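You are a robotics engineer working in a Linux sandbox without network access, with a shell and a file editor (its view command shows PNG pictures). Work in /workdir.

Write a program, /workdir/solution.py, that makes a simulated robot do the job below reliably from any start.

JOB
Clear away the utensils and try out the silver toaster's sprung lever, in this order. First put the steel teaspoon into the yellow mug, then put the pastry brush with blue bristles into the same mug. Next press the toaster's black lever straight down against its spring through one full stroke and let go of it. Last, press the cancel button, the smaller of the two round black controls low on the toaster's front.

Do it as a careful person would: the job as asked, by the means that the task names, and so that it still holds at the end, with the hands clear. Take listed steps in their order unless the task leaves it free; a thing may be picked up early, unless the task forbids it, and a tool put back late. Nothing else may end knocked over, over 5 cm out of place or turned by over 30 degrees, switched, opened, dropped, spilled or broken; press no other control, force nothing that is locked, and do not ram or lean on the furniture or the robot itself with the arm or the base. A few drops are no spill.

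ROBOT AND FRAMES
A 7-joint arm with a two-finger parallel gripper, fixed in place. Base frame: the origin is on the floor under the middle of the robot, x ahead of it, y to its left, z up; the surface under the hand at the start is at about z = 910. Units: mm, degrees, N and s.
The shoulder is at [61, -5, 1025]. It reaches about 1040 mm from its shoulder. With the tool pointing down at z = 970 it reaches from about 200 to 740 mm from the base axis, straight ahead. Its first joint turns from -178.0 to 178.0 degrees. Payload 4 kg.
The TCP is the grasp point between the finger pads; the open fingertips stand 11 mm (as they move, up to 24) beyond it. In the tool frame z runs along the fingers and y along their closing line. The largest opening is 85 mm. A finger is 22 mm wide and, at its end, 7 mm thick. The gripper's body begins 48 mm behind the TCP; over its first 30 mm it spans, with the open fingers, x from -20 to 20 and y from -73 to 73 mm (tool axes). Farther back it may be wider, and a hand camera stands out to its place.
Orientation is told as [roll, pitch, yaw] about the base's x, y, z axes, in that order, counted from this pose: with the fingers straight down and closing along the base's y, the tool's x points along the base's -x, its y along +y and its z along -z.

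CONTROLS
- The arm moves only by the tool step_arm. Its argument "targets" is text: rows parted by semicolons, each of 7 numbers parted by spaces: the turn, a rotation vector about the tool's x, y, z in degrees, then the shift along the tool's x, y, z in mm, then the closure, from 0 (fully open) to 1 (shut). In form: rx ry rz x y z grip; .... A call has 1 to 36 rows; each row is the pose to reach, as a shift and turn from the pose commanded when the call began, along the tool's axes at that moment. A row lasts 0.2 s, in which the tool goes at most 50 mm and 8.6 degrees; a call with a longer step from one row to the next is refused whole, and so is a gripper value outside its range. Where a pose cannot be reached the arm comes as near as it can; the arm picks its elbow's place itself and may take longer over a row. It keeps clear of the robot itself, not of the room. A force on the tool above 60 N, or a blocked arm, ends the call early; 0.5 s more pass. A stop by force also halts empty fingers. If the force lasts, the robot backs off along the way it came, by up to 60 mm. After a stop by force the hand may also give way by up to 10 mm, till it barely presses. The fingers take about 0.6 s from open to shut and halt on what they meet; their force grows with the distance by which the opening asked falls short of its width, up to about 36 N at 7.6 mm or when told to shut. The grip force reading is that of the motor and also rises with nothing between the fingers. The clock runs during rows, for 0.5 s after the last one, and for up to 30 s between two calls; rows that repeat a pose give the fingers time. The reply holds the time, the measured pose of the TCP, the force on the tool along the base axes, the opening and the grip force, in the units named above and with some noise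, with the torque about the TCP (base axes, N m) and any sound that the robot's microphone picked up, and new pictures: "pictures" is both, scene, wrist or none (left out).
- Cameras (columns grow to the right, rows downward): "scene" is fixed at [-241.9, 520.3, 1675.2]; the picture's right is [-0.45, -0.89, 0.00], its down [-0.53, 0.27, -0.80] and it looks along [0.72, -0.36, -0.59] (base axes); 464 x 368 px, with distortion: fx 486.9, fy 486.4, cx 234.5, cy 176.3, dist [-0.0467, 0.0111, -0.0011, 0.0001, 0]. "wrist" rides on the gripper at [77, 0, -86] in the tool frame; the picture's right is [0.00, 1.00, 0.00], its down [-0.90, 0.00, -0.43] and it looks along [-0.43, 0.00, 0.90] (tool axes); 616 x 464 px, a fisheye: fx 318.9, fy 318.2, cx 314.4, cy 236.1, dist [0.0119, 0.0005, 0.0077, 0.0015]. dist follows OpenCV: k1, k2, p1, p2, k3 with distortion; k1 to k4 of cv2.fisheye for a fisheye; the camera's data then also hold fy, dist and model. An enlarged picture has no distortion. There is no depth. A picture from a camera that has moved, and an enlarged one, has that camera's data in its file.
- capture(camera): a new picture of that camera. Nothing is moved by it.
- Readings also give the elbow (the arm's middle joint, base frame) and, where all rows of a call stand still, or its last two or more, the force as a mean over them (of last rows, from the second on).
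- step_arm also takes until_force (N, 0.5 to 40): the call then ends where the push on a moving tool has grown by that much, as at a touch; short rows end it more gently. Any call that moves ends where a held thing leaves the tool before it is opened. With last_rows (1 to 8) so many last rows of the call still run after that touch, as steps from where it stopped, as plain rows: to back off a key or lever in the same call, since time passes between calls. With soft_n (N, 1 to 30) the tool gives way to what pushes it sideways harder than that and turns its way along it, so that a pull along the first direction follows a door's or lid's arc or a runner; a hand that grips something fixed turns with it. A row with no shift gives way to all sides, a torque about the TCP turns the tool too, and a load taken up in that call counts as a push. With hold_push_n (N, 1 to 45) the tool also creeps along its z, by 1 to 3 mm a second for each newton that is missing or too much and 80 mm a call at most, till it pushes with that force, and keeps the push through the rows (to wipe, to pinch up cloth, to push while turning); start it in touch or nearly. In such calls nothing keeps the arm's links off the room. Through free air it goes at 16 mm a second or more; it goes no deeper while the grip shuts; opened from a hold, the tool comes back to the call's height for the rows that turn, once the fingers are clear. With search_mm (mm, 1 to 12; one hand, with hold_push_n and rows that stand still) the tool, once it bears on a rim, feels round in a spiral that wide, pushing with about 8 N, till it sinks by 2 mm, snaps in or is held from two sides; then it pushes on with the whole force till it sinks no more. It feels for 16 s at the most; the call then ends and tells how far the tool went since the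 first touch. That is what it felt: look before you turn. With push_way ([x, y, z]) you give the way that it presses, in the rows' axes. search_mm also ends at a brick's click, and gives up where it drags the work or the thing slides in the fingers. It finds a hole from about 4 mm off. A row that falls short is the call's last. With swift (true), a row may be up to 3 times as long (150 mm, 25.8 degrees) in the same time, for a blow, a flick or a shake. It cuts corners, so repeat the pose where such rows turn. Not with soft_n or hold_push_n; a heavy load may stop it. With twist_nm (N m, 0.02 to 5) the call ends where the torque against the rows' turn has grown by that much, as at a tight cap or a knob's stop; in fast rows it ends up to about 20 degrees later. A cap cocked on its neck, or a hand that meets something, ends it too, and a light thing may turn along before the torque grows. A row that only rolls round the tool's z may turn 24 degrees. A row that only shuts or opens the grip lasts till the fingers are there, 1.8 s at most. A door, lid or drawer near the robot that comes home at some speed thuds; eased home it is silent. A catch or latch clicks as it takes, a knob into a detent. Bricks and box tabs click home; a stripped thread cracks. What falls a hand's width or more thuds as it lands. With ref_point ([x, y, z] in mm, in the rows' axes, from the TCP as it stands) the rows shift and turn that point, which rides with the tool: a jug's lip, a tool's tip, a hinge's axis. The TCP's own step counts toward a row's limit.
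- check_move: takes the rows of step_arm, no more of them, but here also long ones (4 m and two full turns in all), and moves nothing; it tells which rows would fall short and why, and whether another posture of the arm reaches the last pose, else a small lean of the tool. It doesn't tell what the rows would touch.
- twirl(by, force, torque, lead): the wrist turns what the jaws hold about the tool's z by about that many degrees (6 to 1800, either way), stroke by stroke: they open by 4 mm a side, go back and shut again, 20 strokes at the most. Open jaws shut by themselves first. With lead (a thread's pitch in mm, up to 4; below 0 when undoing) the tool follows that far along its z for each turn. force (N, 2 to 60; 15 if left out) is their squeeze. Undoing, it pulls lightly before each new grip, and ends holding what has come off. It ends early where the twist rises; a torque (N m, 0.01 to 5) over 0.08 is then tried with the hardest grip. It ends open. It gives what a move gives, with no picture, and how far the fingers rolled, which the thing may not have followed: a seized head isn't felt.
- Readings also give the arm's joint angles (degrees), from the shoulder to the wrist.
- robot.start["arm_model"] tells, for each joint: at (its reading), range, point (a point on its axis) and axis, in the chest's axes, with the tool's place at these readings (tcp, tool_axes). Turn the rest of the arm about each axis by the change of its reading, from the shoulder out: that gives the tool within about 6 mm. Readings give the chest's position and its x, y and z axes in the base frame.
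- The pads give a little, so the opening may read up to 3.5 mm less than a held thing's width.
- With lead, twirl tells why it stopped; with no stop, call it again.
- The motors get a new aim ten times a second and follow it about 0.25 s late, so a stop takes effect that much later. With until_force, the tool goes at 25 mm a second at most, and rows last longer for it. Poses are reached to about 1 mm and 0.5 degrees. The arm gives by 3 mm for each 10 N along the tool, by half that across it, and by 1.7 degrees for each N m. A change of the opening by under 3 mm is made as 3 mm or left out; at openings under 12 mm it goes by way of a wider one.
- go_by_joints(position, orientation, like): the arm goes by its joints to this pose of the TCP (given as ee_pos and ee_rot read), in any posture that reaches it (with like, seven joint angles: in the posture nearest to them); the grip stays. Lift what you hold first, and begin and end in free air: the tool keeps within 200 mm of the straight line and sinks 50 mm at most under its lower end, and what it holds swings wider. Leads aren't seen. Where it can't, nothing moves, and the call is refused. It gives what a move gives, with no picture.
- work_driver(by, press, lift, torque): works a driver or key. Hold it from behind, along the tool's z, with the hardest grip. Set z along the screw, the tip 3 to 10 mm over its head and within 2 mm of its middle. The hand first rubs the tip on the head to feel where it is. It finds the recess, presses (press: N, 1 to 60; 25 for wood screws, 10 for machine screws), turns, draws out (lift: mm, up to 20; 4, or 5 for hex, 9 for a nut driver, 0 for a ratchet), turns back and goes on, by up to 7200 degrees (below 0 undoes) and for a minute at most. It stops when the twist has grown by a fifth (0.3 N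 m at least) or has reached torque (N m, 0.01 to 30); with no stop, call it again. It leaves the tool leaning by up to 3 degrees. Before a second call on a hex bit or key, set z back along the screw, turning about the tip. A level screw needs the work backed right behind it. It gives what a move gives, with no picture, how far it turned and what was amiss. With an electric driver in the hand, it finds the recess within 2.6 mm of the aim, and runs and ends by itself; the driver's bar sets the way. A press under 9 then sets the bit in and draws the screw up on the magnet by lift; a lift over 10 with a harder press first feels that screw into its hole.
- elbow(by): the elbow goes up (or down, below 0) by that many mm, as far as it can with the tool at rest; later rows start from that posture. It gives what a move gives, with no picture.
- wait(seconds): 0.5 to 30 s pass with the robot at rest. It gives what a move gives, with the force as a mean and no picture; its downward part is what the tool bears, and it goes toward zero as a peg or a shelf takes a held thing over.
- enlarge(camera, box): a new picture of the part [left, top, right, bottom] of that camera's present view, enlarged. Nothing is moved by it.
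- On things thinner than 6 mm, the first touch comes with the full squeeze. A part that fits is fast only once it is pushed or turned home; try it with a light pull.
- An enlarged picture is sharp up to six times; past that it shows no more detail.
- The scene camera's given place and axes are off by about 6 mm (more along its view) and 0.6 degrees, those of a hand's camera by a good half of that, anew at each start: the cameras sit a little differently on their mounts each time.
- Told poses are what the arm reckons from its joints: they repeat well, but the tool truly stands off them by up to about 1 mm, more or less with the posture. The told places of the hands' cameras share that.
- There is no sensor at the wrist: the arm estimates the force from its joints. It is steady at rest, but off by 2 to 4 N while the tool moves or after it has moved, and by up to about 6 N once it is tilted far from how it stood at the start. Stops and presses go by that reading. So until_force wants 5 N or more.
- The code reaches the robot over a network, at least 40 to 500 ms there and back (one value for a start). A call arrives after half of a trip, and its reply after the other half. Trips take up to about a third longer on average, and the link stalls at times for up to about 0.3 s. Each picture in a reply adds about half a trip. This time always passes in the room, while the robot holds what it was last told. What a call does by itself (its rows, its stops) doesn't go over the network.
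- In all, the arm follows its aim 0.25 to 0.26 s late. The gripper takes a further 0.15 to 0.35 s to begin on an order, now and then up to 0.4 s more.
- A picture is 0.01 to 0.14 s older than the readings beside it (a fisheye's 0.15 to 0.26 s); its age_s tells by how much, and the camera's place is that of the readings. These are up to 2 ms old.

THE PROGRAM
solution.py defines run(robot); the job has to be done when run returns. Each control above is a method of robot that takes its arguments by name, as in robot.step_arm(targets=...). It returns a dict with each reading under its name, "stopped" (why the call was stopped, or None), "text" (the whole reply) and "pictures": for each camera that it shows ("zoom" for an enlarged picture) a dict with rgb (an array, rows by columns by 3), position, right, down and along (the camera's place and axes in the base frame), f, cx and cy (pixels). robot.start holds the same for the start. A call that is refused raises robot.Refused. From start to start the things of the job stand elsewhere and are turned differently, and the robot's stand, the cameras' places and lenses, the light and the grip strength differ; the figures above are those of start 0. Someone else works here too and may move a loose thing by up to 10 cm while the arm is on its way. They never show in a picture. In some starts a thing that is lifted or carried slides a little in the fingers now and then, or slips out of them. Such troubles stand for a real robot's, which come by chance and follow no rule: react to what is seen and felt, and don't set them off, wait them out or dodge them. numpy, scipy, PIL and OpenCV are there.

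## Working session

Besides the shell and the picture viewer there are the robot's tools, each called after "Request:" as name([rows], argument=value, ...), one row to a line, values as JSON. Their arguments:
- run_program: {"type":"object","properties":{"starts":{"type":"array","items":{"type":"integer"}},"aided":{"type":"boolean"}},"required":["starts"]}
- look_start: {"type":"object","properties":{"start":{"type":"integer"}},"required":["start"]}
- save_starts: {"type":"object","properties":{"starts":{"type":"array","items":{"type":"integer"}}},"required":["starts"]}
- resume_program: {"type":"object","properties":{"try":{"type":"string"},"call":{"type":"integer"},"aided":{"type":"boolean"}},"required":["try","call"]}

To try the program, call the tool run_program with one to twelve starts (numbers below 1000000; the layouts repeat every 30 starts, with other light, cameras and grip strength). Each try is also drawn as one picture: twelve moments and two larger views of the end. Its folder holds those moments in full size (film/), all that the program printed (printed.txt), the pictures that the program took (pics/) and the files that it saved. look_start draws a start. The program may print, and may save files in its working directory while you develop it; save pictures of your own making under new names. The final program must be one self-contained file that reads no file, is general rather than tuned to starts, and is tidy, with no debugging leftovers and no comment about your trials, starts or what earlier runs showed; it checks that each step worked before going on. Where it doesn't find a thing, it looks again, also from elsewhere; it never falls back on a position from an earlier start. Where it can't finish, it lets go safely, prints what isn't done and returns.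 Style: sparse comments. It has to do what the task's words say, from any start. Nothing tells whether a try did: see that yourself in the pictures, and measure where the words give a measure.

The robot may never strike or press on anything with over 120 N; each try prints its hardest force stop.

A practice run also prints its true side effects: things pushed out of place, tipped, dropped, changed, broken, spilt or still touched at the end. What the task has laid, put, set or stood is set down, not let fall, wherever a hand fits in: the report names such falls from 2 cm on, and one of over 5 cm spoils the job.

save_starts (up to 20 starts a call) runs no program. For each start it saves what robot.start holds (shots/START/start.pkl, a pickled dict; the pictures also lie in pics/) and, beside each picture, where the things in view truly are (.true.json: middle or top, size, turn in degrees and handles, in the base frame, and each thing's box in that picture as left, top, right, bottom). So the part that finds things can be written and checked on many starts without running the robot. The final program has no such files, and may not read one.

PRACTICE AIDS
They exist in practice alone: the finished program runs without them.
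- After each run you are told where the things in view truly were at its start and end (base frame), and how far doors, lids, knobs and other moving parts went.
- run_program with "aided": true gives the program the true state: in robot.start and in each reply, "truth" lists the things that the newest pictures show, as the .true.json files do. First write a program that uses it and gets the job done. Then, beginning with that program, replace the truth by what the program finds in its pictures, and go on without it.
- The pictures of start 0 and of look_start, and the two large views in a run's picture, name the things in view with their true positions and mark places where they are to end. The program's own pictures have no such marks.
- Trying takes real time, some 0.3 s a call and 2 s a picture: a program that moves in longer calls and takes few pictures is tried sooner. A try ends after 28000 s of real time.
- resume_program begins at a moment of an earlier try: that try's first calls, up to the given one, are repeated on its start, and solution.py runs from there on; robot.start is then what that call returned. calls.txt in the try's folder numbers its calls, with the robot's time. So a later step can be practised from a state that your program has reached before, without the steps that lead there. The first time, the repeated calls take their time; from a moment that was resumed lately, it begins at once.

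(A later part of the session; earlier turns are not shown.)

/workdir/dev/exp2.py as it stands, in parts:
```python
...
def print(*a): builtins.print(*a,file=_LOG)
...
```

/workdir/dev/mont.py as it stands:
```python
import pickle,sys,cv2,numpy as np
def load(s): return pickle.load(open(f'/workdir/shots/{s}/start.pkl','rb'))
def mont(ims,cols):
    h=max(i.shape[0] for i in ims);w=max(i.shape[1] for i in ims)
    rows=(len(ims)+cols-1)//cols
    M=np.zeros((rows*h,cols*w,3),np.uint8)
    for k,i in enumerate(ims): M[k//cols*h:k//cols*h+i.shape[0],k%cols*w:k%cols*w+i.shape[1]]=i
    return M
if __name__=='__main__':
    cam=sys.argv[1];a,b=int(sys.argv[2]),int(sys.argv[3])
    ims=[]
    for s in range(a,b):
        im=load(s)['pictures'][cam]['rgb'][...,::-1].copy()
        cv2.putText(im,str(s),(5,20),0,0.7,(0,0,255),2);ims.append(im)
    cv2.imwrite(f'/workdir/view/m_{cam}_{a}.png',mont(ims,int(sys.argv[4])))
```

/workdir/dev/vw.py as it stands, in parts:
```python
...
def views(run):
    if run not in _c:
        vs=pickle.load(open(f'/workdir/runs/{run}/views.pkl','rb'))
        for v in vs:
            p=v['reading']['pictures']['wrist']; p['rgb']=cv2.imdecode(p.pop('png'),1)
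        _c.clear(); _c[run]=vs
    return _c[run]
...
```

```bash
cd /workdir/dev; cat p2_truth.py p3_plans.py p5_log.py
```

```text
class View:
    def __init__(self, reading):
        self.reading = reading; self.truth = {t['name']: t for t in reading.get('truth', [])}
def _t(views, name):
    for v in views[::-1]:
        if name in v.truth: return v.truth[name]
def find_toaster(views, world):
    t = _t(views, 'toaster lever'); d = np.array(t['centre']) - t['handles'][0]; yaw = bearing(d)
    return np.r_[(np.array(t['handles'][0]) + 150 * level(yaw))[:2], yaw]
def refine_toaster(views, world):
    t = _t(views, 'toaster lever')
    return world.toaster, (LEVER_STROKE if t['now'] > 40 else 0.0) if t else world.lever_down
def find_edges(views, w):
    yaw = w.toaster[2]
    return {n: (level(yaw + a), o + level(yaw + a)[:2] @ w.toaster[:2]) for n, a, o in (('back', 0, 248), ('left', 90, 345), ('front', 180, 358))}
def find_kettle(views, w): return w.from_toaster(np.array([5., -482, 0]))[:2], w.toaster[2] - 80
def find_mug(views, w, near=None):
    t = _t(views, 'mug')
    if t: return (np.array(t['centre']) - 18.5 * level(t['yaw']))[:2], t['yaw']
def find_lying(item, views, w, near=None, decoys=()):
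    t = _t(views, item.name)
    if t is None: return None
    ax = level(t['yaw'])
    if (np.array(t['centre']) - t['handles'][0]) @ ax < 0: ax = -ax
    return Lie(np.r_[t['centre'][:2], (910 if t['foot_top_z'][0] < 1000 else 1100) + item.handle_height] + ax * item.length / 2, ax)
def find_held(held, view): return held.lie
def find_standing(item, views, w):
    t = _t(views, item.name)
    if t is None or np.linalg.norm(t['centre'][:2] - w.mug) > 45: return None
    ax = unit(np.array(t['centre']) - t['handles'][0])
    return Lie(t['centre'] + ax * item.length / 2 - w.mug_foot(), ax)


# ---------------------------------------------------------------- ways to do each step

@dataclass(frozen=True)
class Grip:
    """How a lying utensil is taken: `offset` puts the hand beside it, `flipped` the camera over its handle."""
    hold: float
    tilt: float
    bank: float = 0.0
    offset: float = 0.0
    flipped: bool = False

    @property
    def suits_mug(self):
        return not self.flipped and self.tilt > 0 and self.hold > MUG_HEIGHT + 8

    def opening(self, item):
        return item.opening + 1.4 * abs(self.offset) - 0.4 * abs(self.bank)

    def lie(self, item):
        """The gripped utensil in the tool frame."""
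        slope = np.radians(self.tilt)
        across = -np.clip(self.tilt / 5, -5, 5)
        depth = (item.handle_height - (11 - abs(across)) * abs(np.sin(slope))) / np.cos(slope)
        axis = np.array([np.cos(slope), 0.0, np.sin(slope)]) * (-1 if self.flipped else 1)
        return Lie(np.array([across, 0.0, FINGERTIP - depth]) + self.hold * axis, axis)

    def pose(self, item, lie):
        """The pose in which the fingertips just touch what the utensil lies on."""
        heading = bearing(lie.axis) + 180 * self.flipped
        rise = (self.opening(item) / 2 + 7) * abs(np.sin(np.radians(self.bank)))
        target = lie.back(self.hold) + self.offset * level(heading + 90) + rise * UP
        return pose_with(self.lie(item).back(self.hold), target, heading, self.tilt, self.bank)


def grip_room(world, item, grip, pose):
    """Clearance of the hand on its last way down to the pose."""
    line = subdivide([shifted(pose, 100 * UP), pose], 5)
    ignore = (item.name, "counter") + (("toaster",) if pose[2] > world.counter + TOASTER_HEIGHT else ())
    return min(world.clearance(line, hand_spheres(grip.opening(item)), ignore[:2]).min(),
               world.clearance(line, finger_spheres(grip.opening(item)), ignore).min() + 2)


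def grasp_plans(world, item, failed=()):
    lie, plans = world.lying[item], []
    sidesteps = [(0, 0)] + [(side * offset, -side * bank) for side in (-1, 1)
                            for offset, bank in ((7, 0), (13, 0), (13, 7), (7, 14), (0, 22))]
    tilts = (25, 17, 33, 9, 2, -12, -25, -38)
    for (order, hold), tilt, (offset, bank), flipped in product(enumerate(item.holds), tilts, sidesteps, (False, True)):
        grip = Grip(hold, tilt, bank, offset, flipped)
        cost = 0.4 * order + abs(offset) / 14 + abs(bank) / 6 + 1.5 * failed.count(grip)
        cost += abs(tilt - 25) / 14 if grip.suits_mug else 5 + abs(abs(tilt) - 20) / 30 + flipped / 2
        plans.append(Plan([], cost, grip))
    plans.sort(key=lambda plan: plan.cost)
    clear = []
    for plan in plans:
        pose = plan.choice.pose(item, lie)
        plan.poses = [shifted(pose, 90 * UP), pose]
        plan.cost += tightness(grip_room(world, item, plan.choice, pose), 24)
        if plan.cost < PROHIBITIVE:
            clear.append(plan)
        if sum(not other.choice.suits_mug for other in clear) >= 80:
            break
    return clear


def set_down_plans(world, held, near):
    """Free places on the counter, best where the usual grip will fit afterwards."""
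    item, plans = held.item, []
    usual = Grip(item.holds[0], 25)
    grip = Grip(held.grip.hold, held.grip.tilt, held.grip.bank, 0.0, held.grip.flipped)
    for distance, way, heading in product((0, 60, 120, 200), range(0, 360, 45), range(0, 360, 30)):
        middle = np.r_[near[:2], world.counter + item.handle_height] + distance * level(way)
        lie = Lie(middle + item.length / 2 * level(heading), level(heading))
        outline = np.array([lie.back(d) for d in np.linspace(0, item.length, 6)])
        room = min(world.distance(outline, ("counter",)).min(), world.inside_counter(outline).min())
        if room < 35 or (distance == 0 and way):
            continue
        pose = grip.pose(item, lie)
        cost = distance / 150 + abs(wrap(heading - bearing(middle))) / 90 + tightness(room, 90)
        cost += tightness(grip_room(world, item, grip, pose), 30)
        cost += tightness(grip_room(world, item, usual, usual.pose(item, lie)), 40)
        plans.append(Plan([shifted(pose, 45 * UP), pose], cost, lie))
    return plans


def mug_poses(world, held, heading, view_tilt):
    """Over the mug with a view of it, turning, over its mouth, in its mouth, on its floor, and drawn back."""
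    foot, out, tip = world.mug_foot(), level(heading), held.lie.tip
    pitch = np.degrees(np.arctan2(held.lie.axis[0], held.lie.axis[2]))
    lean = np.clip(pitch - 52, 15, 22)
    extra = 45 if world.in_mug else 0
    ahead = 14 if held.item is BRUSH else lean - 18
    depth = tip[2] + 45 + extra
    in_view = np.array([CAMERA[0] - 0.3 * (depth - CAMERA[2]), 0, depth]) - view_tilt * np.array([0.8, 0, 0.6])
    view = pose_with(in_view, foot + MUG_HEIGHT * UP, heading, view_tilt)
    over = foot + (MUG_HEIGHT + 30 + extra) * UP + 0.6 * ahead * out
    tilt = lean - pitch
    turning = pose_with(tip, (view[:3] + tool_axes(view) @ tip + over) / 2, heading, (view_tilt + tilt - 6) / 2)
    entry = pose_with(tip, over, heading, tilt - 6)
    mouth = pose_with(tip, foot + (MUG_HEIGHT - 15) * UP + 0.7 * ahead * out, heading, tilt - 6)
    floor = pose_with(tip, foot + MUG_FLOOR * UP + ahead * out, heading, tilt)
    return [view, turning, entry, mouth, floor, shifted(floor, 15 * UP - 60 * tool_axes(floor)[:, 2])]


def mug_plans(world, held):
    plans = []
    for heading, view_tilt in product(range(0, 360, 10), (0, -25)):
        poses = mug_poses(world, held, heading, view_tilt)
        line = subdivide(poses, 3)
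        gap = min(world.clearance(line, hand_spheres(held.item.opening), (SPOON.name,)).min(),
                  world.clearance(line[:6], held.spheres()).min() + 8)
        cost = tightness(gap, 28) - view_tilt / 40
        for lie in world.in_mug.values():
            cost += 1.5 * (1 - unit(lie.axis[:2]) @ level(heading)[:2])
        plans.append(Plan(poses, cost, (heading, view_tilt)))
    return plans


def leading_point(axes, way):
    """The part of the shut fingertips that is foremost along a way, and how far it reaches."""
    corners = np.array([[x, y, FINGERTIP] for x in (-11.0, 11.0) for y in (-6.5, 6.5)])
    reach = corners @ axes.T @ way
    weights = np.exp((reach - reach.max()) / 1.5)
    return weights @ corners / weights.sum(), reach.max()


def facing_toaster(world, swivel, tilt):
    return world.toaster[2] + swivel + (180 if tilt < 0 else 0)


def lever_poses(world, swivel, tilt):
    """Over the knob, on it, and at the end of its stroke."""
    heading, inward = facing_toaster(world, swivel, tilt), level(world.toaster[2])
    axes, middle = tool_axes([0, 0, 0, heading, tilt, 0]), FINGERTIP * UP
    ahead = leading_point(axes, inward)[1] - axes @ middle @ inward
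    above = KNOB + [0, 0, KNOB_HALF[2]]
    above[0] = -TOASTER_HALF[0] - 6 - ahead
    top = pose_with(middle, world.from_toaster(above), heading, tilt)
    return [shifted(top, 35 * UP), top, shifted(top, -LEVER_STROKE * UP)]


def lever_plans(world):
    plans = []
    for swivel, tilt in product((0, -20, 20, -40, 40, -55, 55), (-15, -22, -30, -38, 45, 52)):
        poses = lever_poses(world, swivel, tilt)
        gap = world.clearance(subdivide(poses, 3), hand_spheres(0), ("knob",)).min()
        cost = abs(swivel) / 30 + (abs(tilt) - 15) / 15 + tightness(gap, 16)
        plans.append(Plan(poses, cost, (swivel, tilt)))
    return plans


def button_poses(world, swivel, tilt):
    """Well before the button, close to it, and with it pressed home."""
    heading, inward = facing_toaster(world, swivel, tilt), level(world.toaster[2])
    axes = tool_axes([0, 0, 0, heading, tilt, 0])
    touching = pose_with(leading_point(axes, inward)[0], world.from_toaster(BUTTON), heading, tilt)
    return [shifted(touching, -25 * inward - 30 * axes[:, 2]), shifted(touching, -10 * inward),
            shifted(touching, 2 * inward)]


def button_plans(world):
    plans = []
    for swivel, tilt in product((0, -15, 15, -30, -45, -60), (-32, -40, -48, -56, -64, 48, 56, 64, 72)):
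        poses = button_poses(world, swivel, tilt)
        line = subdivide(poses, 3)
        gap = min(world.clearance(line, hand_spheres(0)).min(),
                  world.clearance(line, finger_spheres(0), ("toaster",)).min())
        cost = abs(swivel) / 30 + abs(abs(tilt) - 56) / 15 + tightness(gap, 18)
        plans.append(Plan(poses, cost, (swivel, tilt)))
    return plans


def view_plans(world, target, distance):
    """Poses from which the hand camera looks down on the target."""
    plans, facing = [], bearing(target)
    for swivel, tilt, farther in product(range(-120, 121, 30), (10, 25, 40), (0, 60, 130)):
        point = CAMERA + (distance + farther) * np.array([-0.25, 0.0, 0.97])
        pose = pose_with(point, target, facing + swivel, tilt)
        gap = world.clearance(pose, hand_spheres(MAX_OPENING))
        cost = abs(swivel) / 90 + abs(tilt - 18) / 20 + farther / 70 + tightness(gap, 60)
        plans.append(Plan([pose, pose], cost))
    return plans


def front_view_plans(world):
    """Poses from which the hand camera sees the toaster's front and top."""
    plans, target = [], world.from_toaster(KNOB - 45 * UP)
    for swivel, tilt, distance in product((0, -25, 25, -50), (45, 55, 65, -15, -28), (250, 310)):
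        point = CAMERA + distance * np.array([-0.17, 0.0, 0.985])
        pose = pose_with(point, target, facing_toaster(world, swivel, tilt), tilt)
        gap = world.clearance(pose, hand_spheres(0))
        cost = abs(swivel) / 40 + abs(abs(tilt - 10) - 40) / 25 + (distance - 250) / 100 + tightness(gap, 50)
        plans.append(Plan([pose, pose], cost))
    return plans


def lookouts(shoulder, counter):
    """Poses high over the counter from which all of it can be seen."""
    far = [(azimuth, 500, 340, 22) for azimuth in (-55, -20, 15, 48)]
    near = [(azimuth, 380, 315, 4) for azimuth in (48, 15, -20, -55)]
    return [np.r_[(shoulder + radius * level(azimuth))[:2], counter + height, azimuth, tilt, 0.0]
            for azimuth, radius, height, tilt in far + near]


# ---- development logging
import builtins, pickle, time, traceback, zlib
_LOG = open('log.txt', 'w', buffering=1)
def log(*a): builtins.print(*a, file=_LOG)
_views = []
def _fmt(x):
    if isinstance(x, Lie): return f"Lie({np.round(x.tip,1).tolist()} yaw {bearing(x.axis):.1f} z {x.axis[2]:.2f})"
    if isinstance(x, np.ndarray): return str(np.round(x, 1).tolist())
    if isinstance(x, (tuple, list)): return '(' + ', '.join(map(_fmt, x)) + ')'
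    if isinstance(x, dict): return '{' + ', '.join(f'{k}:{_fmt(v)}' for k, v in x.items()) + '}'
    if isinstance(x, Plan): return f"Plan({x.cost:.1f} {_fmt(x.choice)})"
    if isinstance(x, Grip): return f"Grip(h{x.hold:.0f} t{x.tilt} b{x.bank} o{x.offset}{' F' if x.flipped else ''})"
    if isinstance(x, Utensil): return x.name
    if isinstance(x, float): return f'{x:.1f}'
    return str(x)
def _state(arm):
    r = arm.reading
    return f"t={r['t']} {np.round(arm.position,1).tolist()} {arm.pose[3:].round().astype(int).tolist()} F={arm.force.round().astype(int).tolist()} w={r['grip_width']} q={arm.joints.round().astype(int).tolist()} {r.get('sound') or ''} {(r['stopped'] or '')[:50]}"
def _wrap(owner, name, state=None):
    f = getattr(owner, name) if not isinstance(owner, dict) else owner[name]
    def g(*a, **k):
        t0 = time.process_time()
        args = ' '.join(_fmt(x) for x in a if isinstance(x, (Utensil, int, float)))
        if state == 'enter': log(f'> {name} {args}')
        try: r = f(*a, **k)
        except Exception as e:
            log(f'  {name} raised {type(e).__name__} {str(e)[:80]}'); raise
        if state != 'enter': log(f"  {name} {args} -> {_fmt(r)} {state(a[0]) if state else ''} [{time.process_time()-t0:.1f}s]")
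        return r
    if isinstance(owner, dict): owner[name] = g
    else: setattr(owner, name, g)
for _n in ('survey', 'search', 'pick_up', 'set_down', 'put_in_mug', 'recover', 'stands_in_mug', 'press_lever', 'press_cancel', 'withdraw', 'unwind', 'find_mug_again', 'rake', 'drag_clear'):
    if hasattr(Job, _n): _wrap(Job, _n, 'enter')
for _n in ('feel', 'open_to', 'change_posture'): _wrap(Arm, _n, _state)
_wrap(Planner, 'reach', lambda p: _state(p.arm))
for _n in ('find_toaster', 'refine_toaster', 'find_edges', 'find_kettle', 'find_mug', 'find_lying', 'find_held', 'find_standing'):
    if _n in globals(): _wrap(globals(), _n)
_can = Arm.can_follow
def _can_follow(self, w):
    r = _can(self, w)
    if not r: log('  check_move refused')
    return r
Arm.can_follow = _can_follow
_look = Job.look
def _logged_look(self):
    v = _look(self); r = dict(self.arm.reading); r.pop('text', None)
    pic = dict(r['pictures']['wrist']); pic['png'] = cv2.imencode('.png', pic.pop('rgb'))[1]; r['pictures'] = {'wrist': pic}
    stack = [f.name for f in traceback.extract_stack()[:-1] if f.name not in ('g', 'attempt', 'keep_trying', '<lambda>')]
    w = self.world
    _views.append(dict(reading=r, tag=stack[-2:], held=None if not self.held else (self.held.item.name, self.held.lie.tip, self.held.lie.axis),
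                       mug=w.mug, toaster=w.toaster, lever=w.lever_down))
    s = ''
    for t in r.get('truth', []):
        if self.held and t['name'] == self.held.item.name:
            A = measured_axes(r); c = (np.array(t['centre']) - self.arm.position) @ A; h = (np.array(t['handles'][0]) - self.arm.position) @ A
            s += f" held c={c.round().tolist()} h={h.round().tolist()} tilt={t['tilt']} z={t['foot_top_z']}"
        elif t['name'] in (SPOON.name, BRUSH.name, 'mug') and stack[-1] != 'survey': s += f" {t['name'][:3]}={t['centre']},{t['yaw']},{t['tilt']}"
        elif t['name'] == 'toaster lever' and abs(t['now']) > 1: s += f" lever={t['now']}"
    log(f"  look {len(_views)-1} {stack[-1]} t={r['t']}{s}")
    return v
Job.look = _logged_look
_run = run
def run(robot):
    try: _run(robot)
    except Exception: log(traceback.format_exc()); raise
    finally: pickle.dump(_views, open('views.pkl', 'wb'))
```

```bash
cd /workdir/dev; cat p4_job.py; cat vw.py geo.py
```

```text
# ---------------------------------------------------------------- the job

class Job:
    def __init__(self, robot):
        self.arm = Arm(robot)
        self.world = World()
        self.planner = Planner(self.arm, self.world)
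        self.lookouts = lookouts(self.arm.kinematics.points[1], self.world.counter)
        self.held = None
        self.last_place = {}
        self.failed_grips = []
        self.decoys = []

    def look(self):
        self.arm.rest(2, pictures="wrist")
        return View(self.arm.reading)

    def go(self, plans):
        plan = self.planner.reach(plans, self.held)
        if plan is None and self.planner.rank(plans):
            self.unwind()
            plan = self.planner.reach(plans, self.held)
        if plan is None:
            raise Blocked("there is no clear way for the hand")
        return plan

    def unwind(self):
        """Brings the arm back to an easy posture in free air."""
        poses = [shifted(pose, -down * UP) for pose in self.lookouts for down in (0, 80, 160)]
        plans = [Plan([pose, pose], np.linalg.norm(pose[:3] - self.arm.position) / 300
                      + tightness(self.world.clearance(pose, hand_spheres(MAX_OPENING)), 100)) for pose in poses]
        if self.planner.reach(plans, self.held) is None and self.held is None:
            self.arm.rise_to(self.world.counter + 310)
            self.arm.change_posture(min(self.lookouts, key=lambda p: np.linalg.norm(p[:3] - self.arm.position)))

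    def look_at(self, target, distance):
        self.go(view_plans(self.world, target, distance))
        return self.look()

    def survey(self):
        arm, world, views = self.arm, self.world, []
        # The hand is first turned the way that brings its last joint to the middle.
        arm.move(*subdivide([arm.pose, arm.pose - [0, 0, 0, 0.7 * arm.joints[6], 0, 0]], 2))
        for aside in (0.0, 17.0):
            for pose in self.lookouts[::-1] if aside else self.lookouts:
                arm.move(np.r_[yaw_matrix(aside) @ pose[:3], pose[3] + aside, pose[4:]])
                views.append(self.look())
            world.toaster = find_toaster(views, world)
            if world.toaster is not None:
                world.edges = find_edges(views, world)
                world.kettle, world.kettle_handle = find_kettle(views, world)
                if self.update_mug(views):
                    break
        else:
            raise Failure("the toaster or the mug was not found")
        for item in (SPOON, BRUSH):
            self.update_lying(item, views)

    def update_mug(self, views, near=None):
        found = find_mug(views, self.world, near)
        if found:
            self.world.mug, self.world.mug_handle = found
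        return bool(found)

    def update_lying(self, item, views, near=None):
        lie = find_lying(item, views, self.world, near, self.decoys)
        if lie is None:
            self.world.lying.pop(item, None)
        else:
            self.world.lying[item] = lie
            self.last_place[item] = lie.back(item.length / 2)
        return lie

    def views_around(self, place):
        """Ever more pictures, the first ones from over the place."""
        views, above = [], view_plans(self.world, np.r_[place[:2], self.world.counter], 330)
        order = sorted(self.lookouts, key=lambda pose: np.linalg.norm(pose[:3] - place))
        for plans in [above] + [[Plan([pose, pose])] for pose in order]:
            if self.planner.reach(plans, self.held):
                views.append(self.look())
                yield views

    def find_mug_again(self):
        for views in self.views_around(self.world.mug_foot()):
            if self.update_mug(views):
                return
        raise Failure("the mug was not found again")

    def stands_in_mug(self, item):
        """Looks into the mug from two sides, and notes how the utensil stands in it."""
        world = self.world
        views = [self.look()]
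        views.append(self.look_at(world.mug_foot() + MUG_HEIGHT * UP, 260))
        if not self.update_mug(views, world.mug):
            self.find_mug_again()
            views = [self.look_at(world.mug_foot() + MUG_HEIGHT * UP, 260)]
        lie = find_standing(item, views, world)
        world.in_mug.pop(item, None)
        if lie is not None:
            world.in_mug[item] = lie
        return lie is not None

    def search(self, item):
        place = self.last_place.get(item, self.world.from_toaster(KNOB))
        self.arm.open_to(MAX_OPENING)
        for views in self.views_around(place):
            self.update_mug(views[-1:], self.world.mug)
            if self.update_lying(item, views):
                return
        raise Failure(f"the {item.name} was not found")

    def pick_up(self, item):
        """One attempt; it ends with empty fingers where the utensil has moved or was missed."""
        arm, world = self.arm, self.world
        arm.open_to(item.opening)
        grip = self.go(grasp_plans(world, item, self.failed_grips)).choice
        arm.open_to(grip.opening(item))
        for height in (24, 0):
            before, view = world.lying[item], self.look()
            self.update_mug([view], world.mug)
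            lie = self.update_lying(item, [view], before)
            pose = None if lie is None else grip.pose(item, lie)
            if lie is None or lie.moved_from(before, item.length) > 18 or grip_room(world, item, grip, pose) < 4:
                arm.move(shifted(arm.pose, 70 * UP * (height == 0)))
                return
            arm.move(shifted(pose, max(height, 16) * UP), mm=20)
        if self.lower_fingers(pose, lie):
            arm.open_to(0)
            if item.gripped[0] < arm.width < item.gripped[1]:
                self.held = Held(item, grip.lie(item), grip)
                del world.lying[item]
                arm.move(shifted(pose, 45 * UP), mm=12)
                return self.check_hold(self.look())
            arm.open_to(grip.opening(item))
        self.failed_grips.append(grip)
        arm.move(shifted(pose, 90 * UP), mm=20)

    def lower_fingers(self, pose, lie):
        """Down to the counter, or to just over the toaster; False if something is in the way."""
        arm = self.arm
        on_toaster = lie.tip[2] > self.world.counter + TOASTER_HEIGHT
        goal = shifted(pose, (1.5 if on_toaster else -7.0) * UP)
        arm.feel(shifted(pose, 5 * UP), 6, 3.0)
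        for _ in range(2):
            if not arm.feel(goal, 5, 1.0) or arm.position[2] < pose[2] + 2 + 2 * on_toaster:
                return True
        return False

    def check_hold(self, view):
        held = self.held
        if self.arm.width < held.item.gripped[0]:
            raise Interrupted("the utensil slipped out")
        held.lie = find_held(held, view)

    def set_down(self):
        arm, held = self.arm, self.held
        plan = self.go(set_down_plans(self.world, held, arm.to_base(held.lie).back(held.item.length / 2)))
        arm.feel(shifted(plan.poses[1], 8 * UP), 6, 3.0)
        arm.feel(shifted(plan.poses[1], -8 * UP), 5, 1.0)
        self.let_go()
        self.world.lying[held.item] = plan.choice
        arm.move(shifted(arm.pose, 80 * UP), mm=20)

    def let_go(self):
        held, self.held = self.held, None
        self.last_place[held.item] = self.arm.to_base(held.lie).back(held.item.length / 2)
        self.arm.open_to(held.item.opening)

    def tip_offset(self):
        return np.linalg.norm(self.arm.to_base(self.held.lie).tip[:2] - self.world.mug)

    def put_in_mug(self):
        """One attempt; the utensil stays in the fingers where the mug is not as expected."""
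        arm, world, held = self.arm, self.world, self.held
        choice = self.go(mug_plans(world, held)).choice
        for stage in (0, 2):
            before, view = world.mug, self.look()
            self.check_hold(view)
            if not self.update_mug([view], before):
                return self.find_mug_again()
            if np.linalg.norm(world.mug - before) > 15 or not held.suits_mug:
                return
            poses = mug_poses(world, held, *choice)
            arm.move(*poses[stage + 1 - stage // 2:3], mm=15, degrees=5)
        entry, mouth, floor, away = poses[2:]
        blocked = (arm.feel(mouth, 6, 5.0) or arm.feel(shifted(floor, 12 * UP), 6, 4.0))
        if not blocked or arm.position[2] < floor[2] + 25:
            arm.feel(shifted(floor, -12 * UP), 5, 1.5)
        view = self.look()
        self.check_hold(view)
        self.update_mug([view], world.mug)
        if arm.to_base(held.lie).tip[2] > world.counter + MUG_FLOOR + 16 or self.tip_offset() > MUG_BORE:
            return arm.move(shifted(arm.pose, (entry[2] - arm.pose[2]) * UP), mm=12)
        world.in_mug[held.item] = arm.to_base(held.lie)
        world.in_mug[held.item].tip -= world.mug_foot()
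        self.let_go()
        arm.move(arm.pose + away - floor, mm=15)
        self.stands_in_mug(held.item)

    def recover(self):
        """After a move that ended early: notes a lost utensil, and rises clear."""
        arm, world, held = self.arm, self.world, self.held
        arm.rest(5)
        lost = held is not None and arm.width < held.item.gripped[0]
        if lost:
            self.let_go()
        with suppress(Interrupted):
            arm.move(shifted(arm.pose, 30 * UP), mm=12)
        if lost and np.linalg.norm(self.last_place[held.item][:2] - world.mug) < 150:
            self.stands_in_mug(held.item)

    def keep_trying(self, attempt, times):
        """Repeats an attempt until it reports that its step is done."""
        trouble, stopped = "it did not work", False
        for _ in range(times):
            try:
                if stopped:
                    stopped = False
                    self.recover()
                if attempt():
                    return
            except Interrupted as error:
                trouble, stopped = str(error), True
        raise Failure(trouble)

    def stow(self, item):
        def attempt():
            if self.held is None and item not in self.world.in_mug:
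                if item not in self.world.lying:
                    self.search(item)
                self.pick_up(item)
            if self.held is not None:
                self.put_in_mug() if self.held.suits_mug else self.set_down()
            return item in self.world.in_mug

        self.failed_grips, self.decoys = [], []
        self.keep_trying(attempt, 16)

    def inspect_toaster(self):
        world = self.world
        self.go(front_view_plans(world))
        view = self.look()
        world.toaster, world.lever_down = refine_toaster([view], world)
        self.update_mug([view], world.mug)
        return view

    def press_lever(self):
        arm, world = self.arm, self.world

        def attempt():
            front = self.inspect_toaster()
            if world.lever_down:
                return True
            choice = self.go(lever_plans(world)).choice
            world.toaster, _ = refine_toaster([front, self.look()], world)
            over, top, bottom = lever_poses(world, *choice)
            arm.move(over, shifted(top, 8 * UP), mm=15)
            if not arm.feel(shifted(bottom, 6 * UP), 13, 4.0):
                arm.feel(shifted(bottom, -14 * UP), 8, 1.0)
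            arm.move(over, mm=12)

        arm.open_to(0)
        self.keep_trying(attempt, 5)

    def press_cancel(self):
        arm, world = self.arm, self.world

        def attempt():
            choice = self.go(button_plans(world)).choice
            world.toaster, _ = refine_toaster([self.look()], world)
            before, close, home = button_poses(world, *choice)
            arm.move(before, close, mm=12)
            arm.feel(shifted(home, 8 * level(world.toaster[2])), 8, 1.0)
            arm.move(close, before, mm=12)
            self.inspect_toaster()
            return not world.lever_down

        self.keep_trying(attempt, 4)

    def withdraw(self):
        if self.held is not None:
            with suppress(Failure, Interrupted):
                self.set_down()
        if self.world.toaster is not None:
            with suppress(Failure, Interrupted):
                self.unwind()


def run(robot):
    job = Job(robot)
    steps = [("find the toaster and the mug", job.survey),
             ("put the teaspoon into the mug", lambda: job.stow(SPOON)),
             ("put the pastry brush into the mug", lambda: job.stow(BRUSH)),
             ("press the toaster's lever", job.press_lever),
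             ("press the cancel button", job.press_cancel)]
    for done, (_, step) in enumerate(steps):
        try:
            step()
        except (Failure, Interrupted, robot.Refused) as error:
            print(f"Not done: {'; '.join(name for name, _ in steps[done:])} ({error}).")
            break
    job.withdraw()
import sys,cv2,glob,pickle,numpy as np
sys.path.insert(0,'/workdir/dev')
from mont import mont
_c={}
def views(run):
    if run not in _c:
        vs=pickle.load(open(f'/workdir/runs/{run}/views.pkl','rb'))
        for v in vs:
            p=v['reading']['pictures']['wrist']; p['rgb']=cv2.imdecode(p.pop('png'),1)
        _c.clear(); _c[run]=vs
    return _c[run]
def save(ims,cols,sc=1.0,f='a'):
    cv2.imwrite(f'/workdir/view/{f}.png',mont([cv2.resize(i,None,fx=sc,fy=sc,interpolation=cv2.INTER_AREA if sc<1 else cv2.INTER_CUBIC) for i in ims],cols))
if __name__=='__main__':
    ims=[]
    for a in sys.argv[3:]:
        run,idx=a.split(':')
        for i in idx.split(','):
            im=views(run)[int(i)]['reading']['pictures']['wrist']['rgb'][...,::-1].copy()
            cv2.putText(im,f'{run}:{i}',(30,20),0,.6,(0,0,255),1); ims.append(im)
    save(ims,int(sys.argv[1]),float(sys.argv[2]))
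import numpy as np, cv2
def project(pic,P):
    d=np.asarray(P,float)-pic['position']
    x,y,z=d@pic['right'],d@pic['down'],d@pic['along']
    k=pic.get('dist')
    if pic.get('model')=='fisheye':
        r=np.hypot(x,y)+1e-9; t=np.arctan2(r,z); t2=t*t
        s=t*(1+t2*(k[0]+t2*(k[1]+t2*(k[2]+t2*k[3]))))/r
        u,v=x*s,y*s; bad=t>1.15
    else:
        bad=z<1; z=np.where(bad,1,z); u,v=x/z,y/z
        if k is not None:
            r2=u*u+v*v; bad=bad|(r2>1.2); s=1+r2*(k[0]+r2*(k[1]+r2*k[4]))
            u,v=u*s+2*k[2]*u*v+k[3]*(r2+2*u*u),v*s+k[2]*(r2+2*v*v)+2*k[3]*u*v
    return np.stack([np.where(bad,-1e4,pic['cx']+pic['f']*u),np.where(bad,-1e4,pic['cy']+pic.get('fy',pic['f'])*v)],-1)
def plane(pic,o,a,b,ra,rb,step,grid=None):
    A,Bm=np.meshgrid(np.arange(*ra,step),np.arange(*rb,step))
    P=np.array(o,float)+A[...,None]*np.array(a)+Bm[...,None]*np.array(b)
    uv=project(pic,P).astype(np.float32)
    im=cv2.remap(pic['rgb'][...,::-1].copy(),uv[...,0],uv[...,1],cv2.INTER_CUBIC)
    if grid:
        ov=im.copy()
        for t in np.arange(np.ceil(ra[0]/grid)*grid,ra[1],grid):
            c=int((t-ra[0])/step); cv2.line(ov,(c,0),(c,9999),(0,255,0),1)
        for t in np.arange(np.ceil(rb[0]/grid)*grid,rb[1],grid):
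            c=int((t-rb[0])/step); cv2.line(ov,(0,c),(9999,c),(0,255,0),1)
        im=cv2.addWeighted(im,.75,ov,.25,0)
        for t in np.arange(np.ceil(ra[0]/grid)*grid,ra[1],grid):
            c=int((t-ra[0])/step); cv2.putText(im,str(int(t)),(c-8,10),0,.33,(0,0,255),1)
        for t in np.arange(np.ceil(rb[0]/grid)*grid,rb[1],grid):
            c=int((t-rb[0])/step); cv2.putText(im,str(int(t)),(0,c+3),0,.33,(0,0,255),1)
    return im
```

```bash
cd /workdir/dev; ls ../runs; python vw.py 3 0.75 012_start8:0,1,2,3,4,5,6,7,8; grep -n "look" ../runs/012_start8/log.txt | cut -c1-150
```

```text
003_start17
004_start18
005_start18
006_start6
007_start1
007_start2
007_start21
007_start3
007_start4
007_start9
008_start0
008_start5
009_start0
009_start9
010_start0
011_start0
012_start0
012_start10
012_start11
012_start12
012_start16
012_start17
012_start20
012_start25
012_start7
012_start8
013_start11
2:  look 0 survey t=10.3
3:  look 1 survey t=14.1
4:  look 2 survey t=17.8
5:  look 3 survey t=21.6
6:  look 4 survey t=24.3
7:  look 5 survey t=27.6
8:  look 6 survey t=30.9
9:  look 7 survey t=34.3
20:  look 8 pick_up t=44.9 tea=[340.0, 283.0, 917.0],-98.0,0 mug=[383.0, -171.0, 957.0],-106.0,0 pas=[620.0, 300.0, 1105.0],0.0,0
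23:  look 9 pick_up t=47.6 tea=[337.0, 229.0, 917.0],-97.0,0 mug=[383.0, -171.0, 957.0],-106.0,0 pas=[620.0, 300.0, 1105.0],0.0,0
30:  look 10 pick_up t=52.8 tea=[337.0, 229.0, 917.0],-97.0,0 mug=[383.0, -171.0, 957.0],-106.0,0 pas=[620.0, 300.0, 1105.0],0.0,0
33:  look 11 pick_up t=55.5 tea=[337.0, 229.0, 917.0],-97.0,0 mug=[383.0, -171.0, 957.0],-106.0,0 pas=[620.0, 300.0, 1105.0],0.0,0
39:  look 12 pick_up t=64.8 held c=[6.0, -0.0, 74.0] h=[-11.0, -1.0, 65.0] tilt=5 z=[909.0, 925.0] mug=[383.0, -171.0, 957.0],-106.0,0 pas=[620.0, 300
46:  look 13 views_around t=79.3 tea=[338.0, 238.0, 917.0],-97.0,5 mug=[383.0, -171.0, 957.0],-106.0,0 pas=[620.0, 300.0, 1105.0],0.0,0
53:  look 14 pick_up t=91.0 tea=[338.0, 238.0, 917.0],-97.0,5 mug=[383.0, -171.0, 957.0],-106.0,0 pas=[620.0, 300.0, 1105.0],0.0,0
56:  look 15 pick_up t=93.8 tea=[338.0, 238.0, 917.0],-97.0,5 mug=[383.0, -171.0, 957.0],-106.0,0 pas=[620.0, 300.0, 1105.0],0.0,0
62:  look 16 pick_up t=103.6 held c=[34.0, -0.0, 38.0] h=[17.0, 0.0, 29.0] tilt=1 z=[954.0, 968.0] mug=[383.0, -171.0, 957.0],-106.0,0 pas=[620.0, 300
66:  look 17 put_in_mug t=115.5 held c=[33.0, -1.0, 40.0] h=[16.0, -0.0, 31.0] tilt=28 z=[1039.0, 1118.0] mug=[383.0, -171.0, 957.0],-106.0,0 pas=[620
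73:  look 18 stands_in_mug t=124.0 tea=[402.0, -167.0, 978.0],87.0,64 mug=[383.0, -171.0, 957.0],-106.0,0 pas=[620.0, 300.0, 1105.0],0.0,0
75:  look 19 look_at t=133.0 tea=[402.0, -167.0, 978.0],87.0,64 mug=[383.0, -171.0, 957.0],-106.0,0 pas=[620.0, 300.0, 1105.0],0.0,0
82:  look 20 pick_up t=142.0 tea=[402.0, -167.0, 978.0],87.0,64 mug=[383.0, -171.0, 957.0],-106.0,0 pas=[620.0, 300.0, 1105.0],0.0,0
85:  look 21 pick_up t=144.7 tea=[402.0, -167.0, 978.0],87.0,64 mug=[383.0, -171.0, 957.0],-106.0,0 pas=[620.0, 300.0, 1105.0],0.0,0
91:  look 22 pick_up t=153.4 tea=[402.0, -167.0, 978.0],87.0,64 mug=[383.0, -171.0, 957.0],-106.0,0 held c=[20.0, 0.0, 34.0] h=[-15.0, -0.0, 18.0] til
95:  look 23 put_in_mug t=162.3 tea=[402.0, -167.0, 978.0],87.0,64 mug=[383.0, -171.0, 957.0],-106.0,0 held c=[21.0, 0.0, 35.0] h=[-15.0, -0.0, 19.0] 
98:  look 24 put_in_mug t=166.7 tea=[402.0, -167.0, 978.0],87.0,64 mug=[383.0, -171.0, 957.0],-106.0,0 held c=[21.0, 0.0, 34.0] h=[-14.0, 0.0, 19.0] t
104:  look 25 put_in_mug t=179.9 tea=[394.0, -172.0, 979.0],63.0,73 mug=[383.0, -171.0, 957.0],-106.0,0 held c=[21.0, -0.0, 33.0] h=[-14.0, -0.0, 20.0
109:  look 26 stands_in_mug t=184.7 tea=[396.0, -173.0, 979.0],64.0,68 mug=[383.0, -171.0, 957.0],-106.0,0 pas=[404.0, -177.0, 1010.0],117.0,61
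111:  look 27 look_at t=193.9 tea=[396.0, -173.0, 979.0],64.0,68 mug=[383.0, -171.0, 957.0],-106.0,0 pas=[404.0, -177.0, 1010.0],117.0,61
117:  look 28 inspect_toaster t=206.2 tea=[396.0, -173.0, 979.0],64.0,68 mug=[383.0, -171.0, 957.0],-106.0,0 pas=[404.0, -177.0, 1010.0],117.0,61
121:  look 29 press_lever t=210.0 tea=[396.0, -173.0, 979.0],64.0,68 mug=[383.0, -171.0, 957.0],-106.0,0 pas=[404.0, -177.0, 1010.0],117.0,61
126:  look 30 inspect_toaster t=226.6 tea=[396.0, -173.0, 979.0],64.0,68 mug=[383.0, -171.0, 957.0],-106.0,0 pas=[404.0, -177.0, 1010.0],117.0,61 leve
131:  look 31 press_cancel t=237.6 tea=[396.0, -173.0, 979.0],64.0,68 mug=[383.0, -171.0, 957.0],-106.0,0 pas=[404.0, -177.0, 1010.0],117.0,61 lever=7
135:  look 32 inspect_toaster t=251.6 tea=[396.0, -173.0, 979.0],64.0,68 mug=[383.0, -171.0, 957.0],-106.0,0 pas=[404.0, -177.0, 1010.0],117.0,61
```

View /workdir/view/a.png

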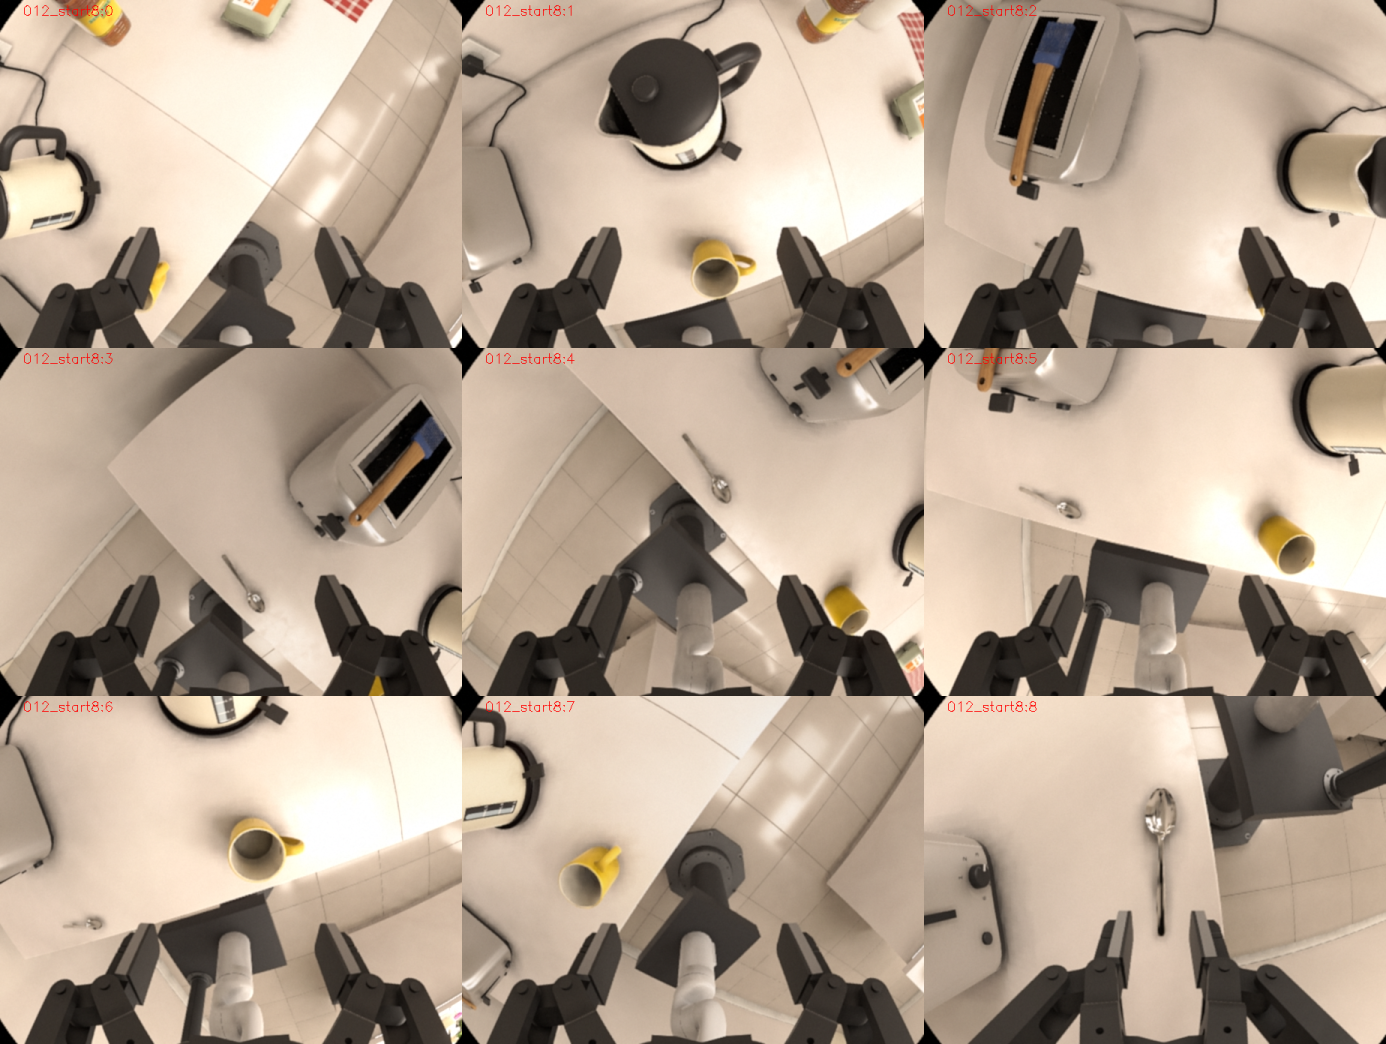

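```bash
cd /workdir/dev; python vw.py 4 0.62 012_start8:11,15,16,17,18,19,20,21,22,23,24,25,26,27,28,29,30,31,32
```

```text
(no output)
```

View /workdir/view/a.png

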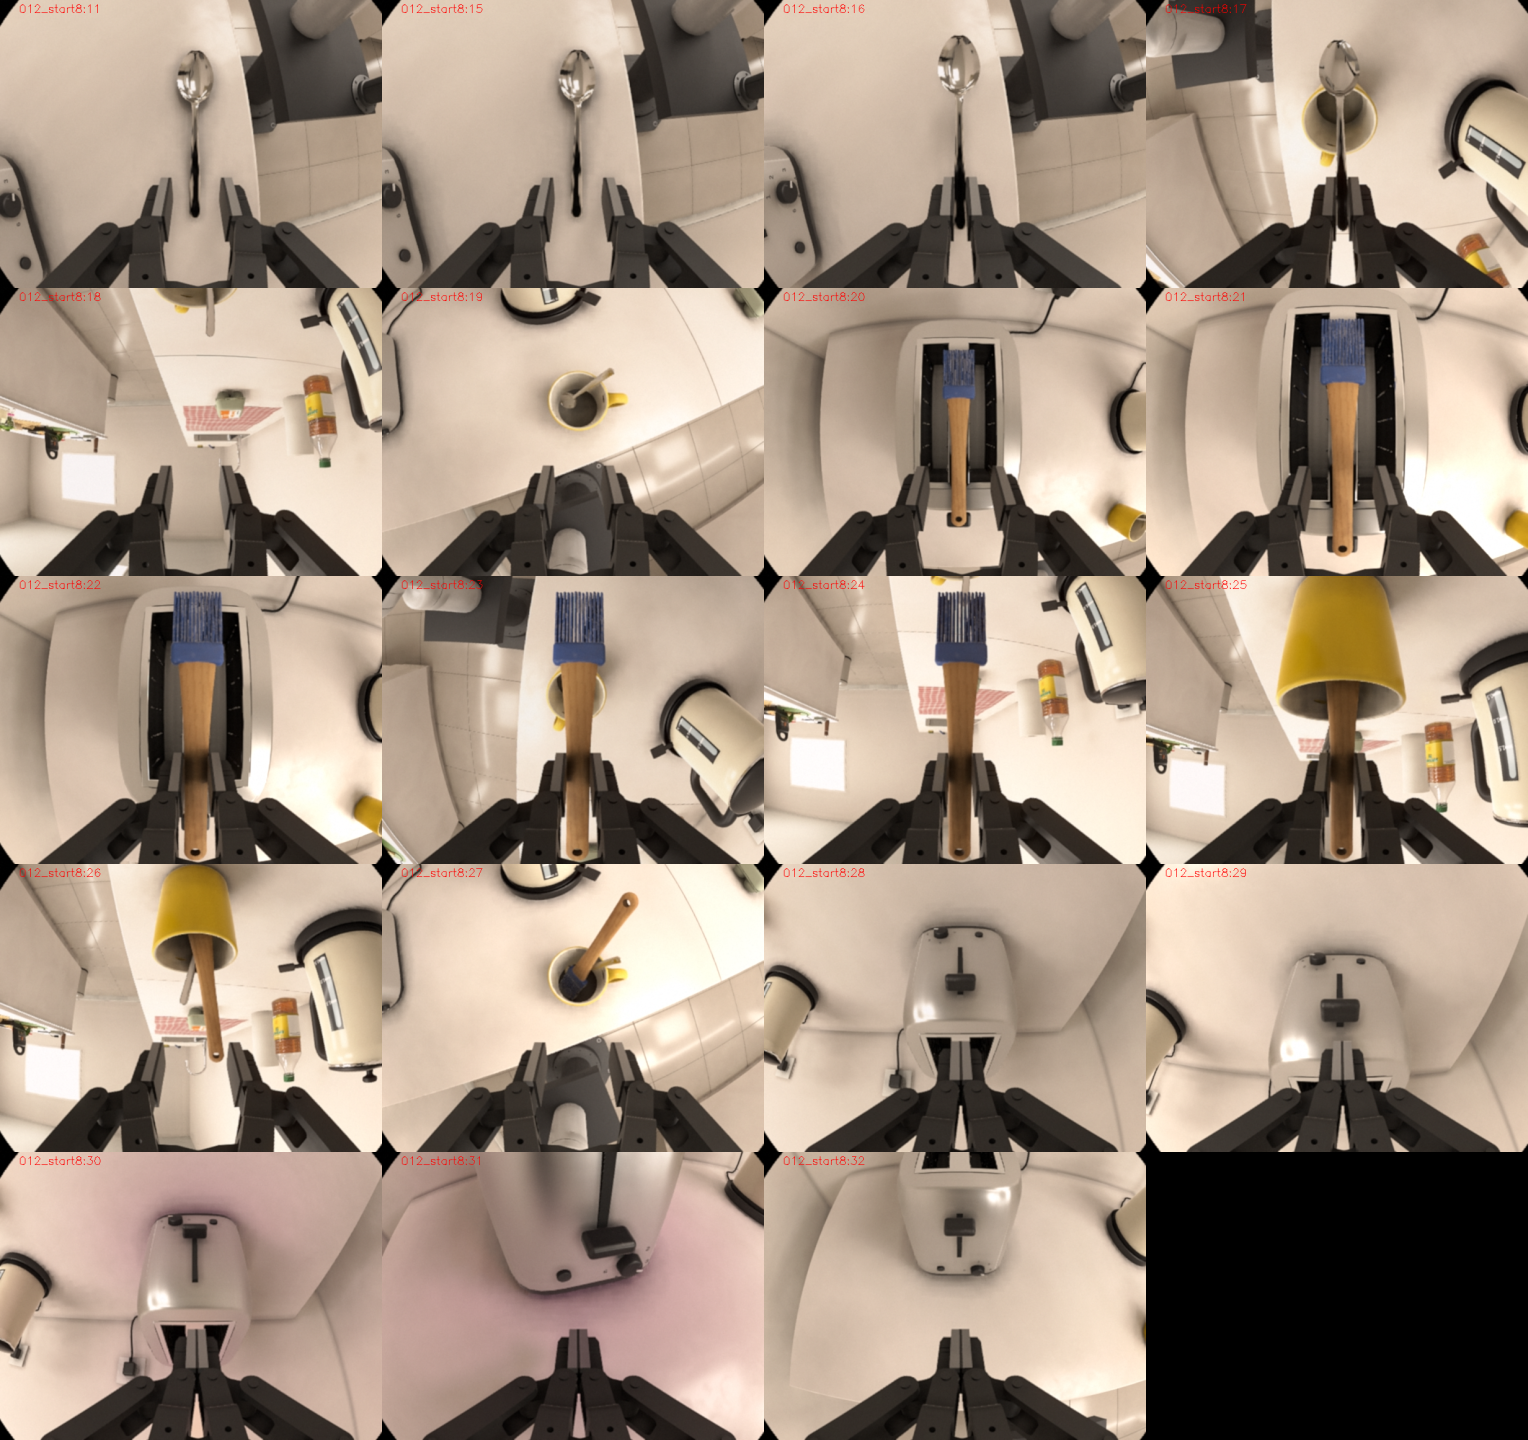

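```bash
cd /workdir/dev; cat > t0.py <<'EOF'
from vw import *
vs=views('012_start8'); r=vs[0]['reading']; p=r['pictures']['wrist']
print({k:v for k,v in p.items() if k!='rgb'}); print(r['ee_pos'],r['ee_rot'],r['grip_width'])
for t in vs[16]['reading']['truth']: print(t)
for t in vs[28]['reading']['truth']:
    if 'toaster' in t['name'] or 'cancel' in t['name']: print(t)
EOF
python t0.py; cat mont.py; python vw.py 4 0.62 012_start0:1,3 012_start7:1,3 012_start10:1,3 012_start12:1,3 012_start16:1,3 012_start17:1,3 012_start25:1,3 009_start9:1,3
```

```text
{'position': array([ 369.6, -447.1, 1359.3]), 'right': array([-8.196e-01, -5.730e-01, -2.000e-04]), 'down': array([-0.5719,  0.818 ,  0.0618]), 'along': array([-0.0352,  0.0508, -0.9981]), 'f': 318.9, 'cx': 314.4, 'cy': 236.1, 'fy': 318.2, 'dist': array([0.0119, 0.0005, 0.0077, 0.0015]), 'model': 'fisheye', 'age_s': 0.19}
[346.8, -414.9, 1250.3] [0.0, 21.9, 125.0] 85.3
{'name': 'teaspoon', 'centre': [338.0, 237.0, 961.0], 'size': [140.0, 29.0, 14.0], 'yaw': -97.0, 'tilt': 1, 'foot_top_z': [954.0, 968.0], 'handles': [[340.0, 256.0, 961.0]]}
{'name': 'mug', 'centre': [383.0, -171.0, 957.0], 'size': [116.0, 78.0, 95.0], 'yaw': -106.0, 'tilt': 0, 'foot_top_z': [910.0, 1005.0], 'handles': [[369.0, -223.0, 965.0]]}
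{'name': 'pastry brush', 'centre': [620.0, 300.0, 1105.0], 'size': [206.0, 36.0, 11.0], 'yaw': 0.0, 'tilt': 0, 'foot_top_z': [1100.0, 1111.0], 'handles': [[581.0, 300.0, 1105.0]]}
{'name': 'toaster lever', 'centre': [621.0, 300.0, 1036.0], 'handles': [[502.0, 300.0, 1073.0]], 'moves': 'slides', 'axis': [0.0, 0.0, -1.0], 'now': -0.0, 'shut_open': [0.0, 76.0]}
{'name': 'toaster cancel button', 'centre': [515.0, 330.0, 948.0], 'handles': [[514.0, 330.0, 948.0]], 'moves': 'slides', 'axis': [1.0, 0.0, 0.0], 'now': -0.0, 'shut_open': [0.0, 2.0]}
{'name': 'toaster browning dial', 'centre': [512.0, 270.0, 948.0], 'handles': [[511.0, 270.0, 948.0]], 'moves': 'turns', 'axis': [1.0, 0.0, 0.0], 'pivot': [518.0, 270.0, 948.0], 'now': 100.0, 'shut_open': [0.0, 250.0]}
{'name': 'toaster', 'centre': [652.0, 300.0, 1005.0], 'size': [170.0, 270.0, 190.0], 'yaw': -90.0, 'tilt': 0, 'foot_top_z': [910.0, 1100.0]}
{'name': 'toaster lever', 'centre': [621.0, 300.0, 1036.0], 'handles': [[502.0, 300.0, 1073.0]], 'moves': 'slides', 'axis': [0.0, 0.0, -1.0], 'now': -0.0, 'shut_open': [0.0, 76.0]}
{'name': 'toaster cancel button', 'centre': [515.0, 330.0, 948.0], 'handles': [[514.0, 330.0, 948.0]], 'moves': 'slides', 'axis': [1.0, 0.0, 0.0], 'now': -0.0, 'shut_open': [0.0, 2.0]}
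{'name': 'toaster browning dial', 'centre': [512.0, 270.0, 948.0], 'handles': [[511.0, 270.0, 948.0]], 'moves': 'turns', 'axis': [1.0, 0.0, 0.0], 'pivot': [518.0, 270.0, 948.0], 'now': 100.0, 'shut_open': [0.0, 250.0]}
{'name': 'toaster', 'centre': [652.0, 300.0, 1005.0], 'size': [170.0, 270.0, 190.0], 'yaw': -90.0, 'tilt': 0, 'foot_top_z': [910.0, 1100.0]}
import pickle,sys,cv2,numpy as np
def load(s): return pickle.load(open(f'/workdir/shots/{s}/start.pkl','rb'))
def mont(ims,cols):
    h=max(i.shape[0] for i in ims);w=max(i.shape[1] for i in ims)
    rows=(len(ims)+cols-1)//cols
    M=np.zeros((rows*h,cols*w,3),np.uint8)
    for k,i in enumerate(ims): M[k//cols*h:k//cols*h+i.shape[0],k%cols*w:k%cols*w+i.shape[1]]=i
    return M
if __name__=='__main__':
    cam=sys.argv[1];a,b=int(sys.argv[2]),int(sys.argv[3])
    ims=[]
    for s in range(a,b):
        im=load(s)['pictures'][cam]['rgb'][...,::-1].copy()
        cv2.putText(im,str(s),(5,20),0,0.7,(0,0,255),2);ims.append(im)
    cv2.imwrite(f'/workdir/view/m_{cam}_{a}.png',mont(ims,int(sys.argv[4])))
```

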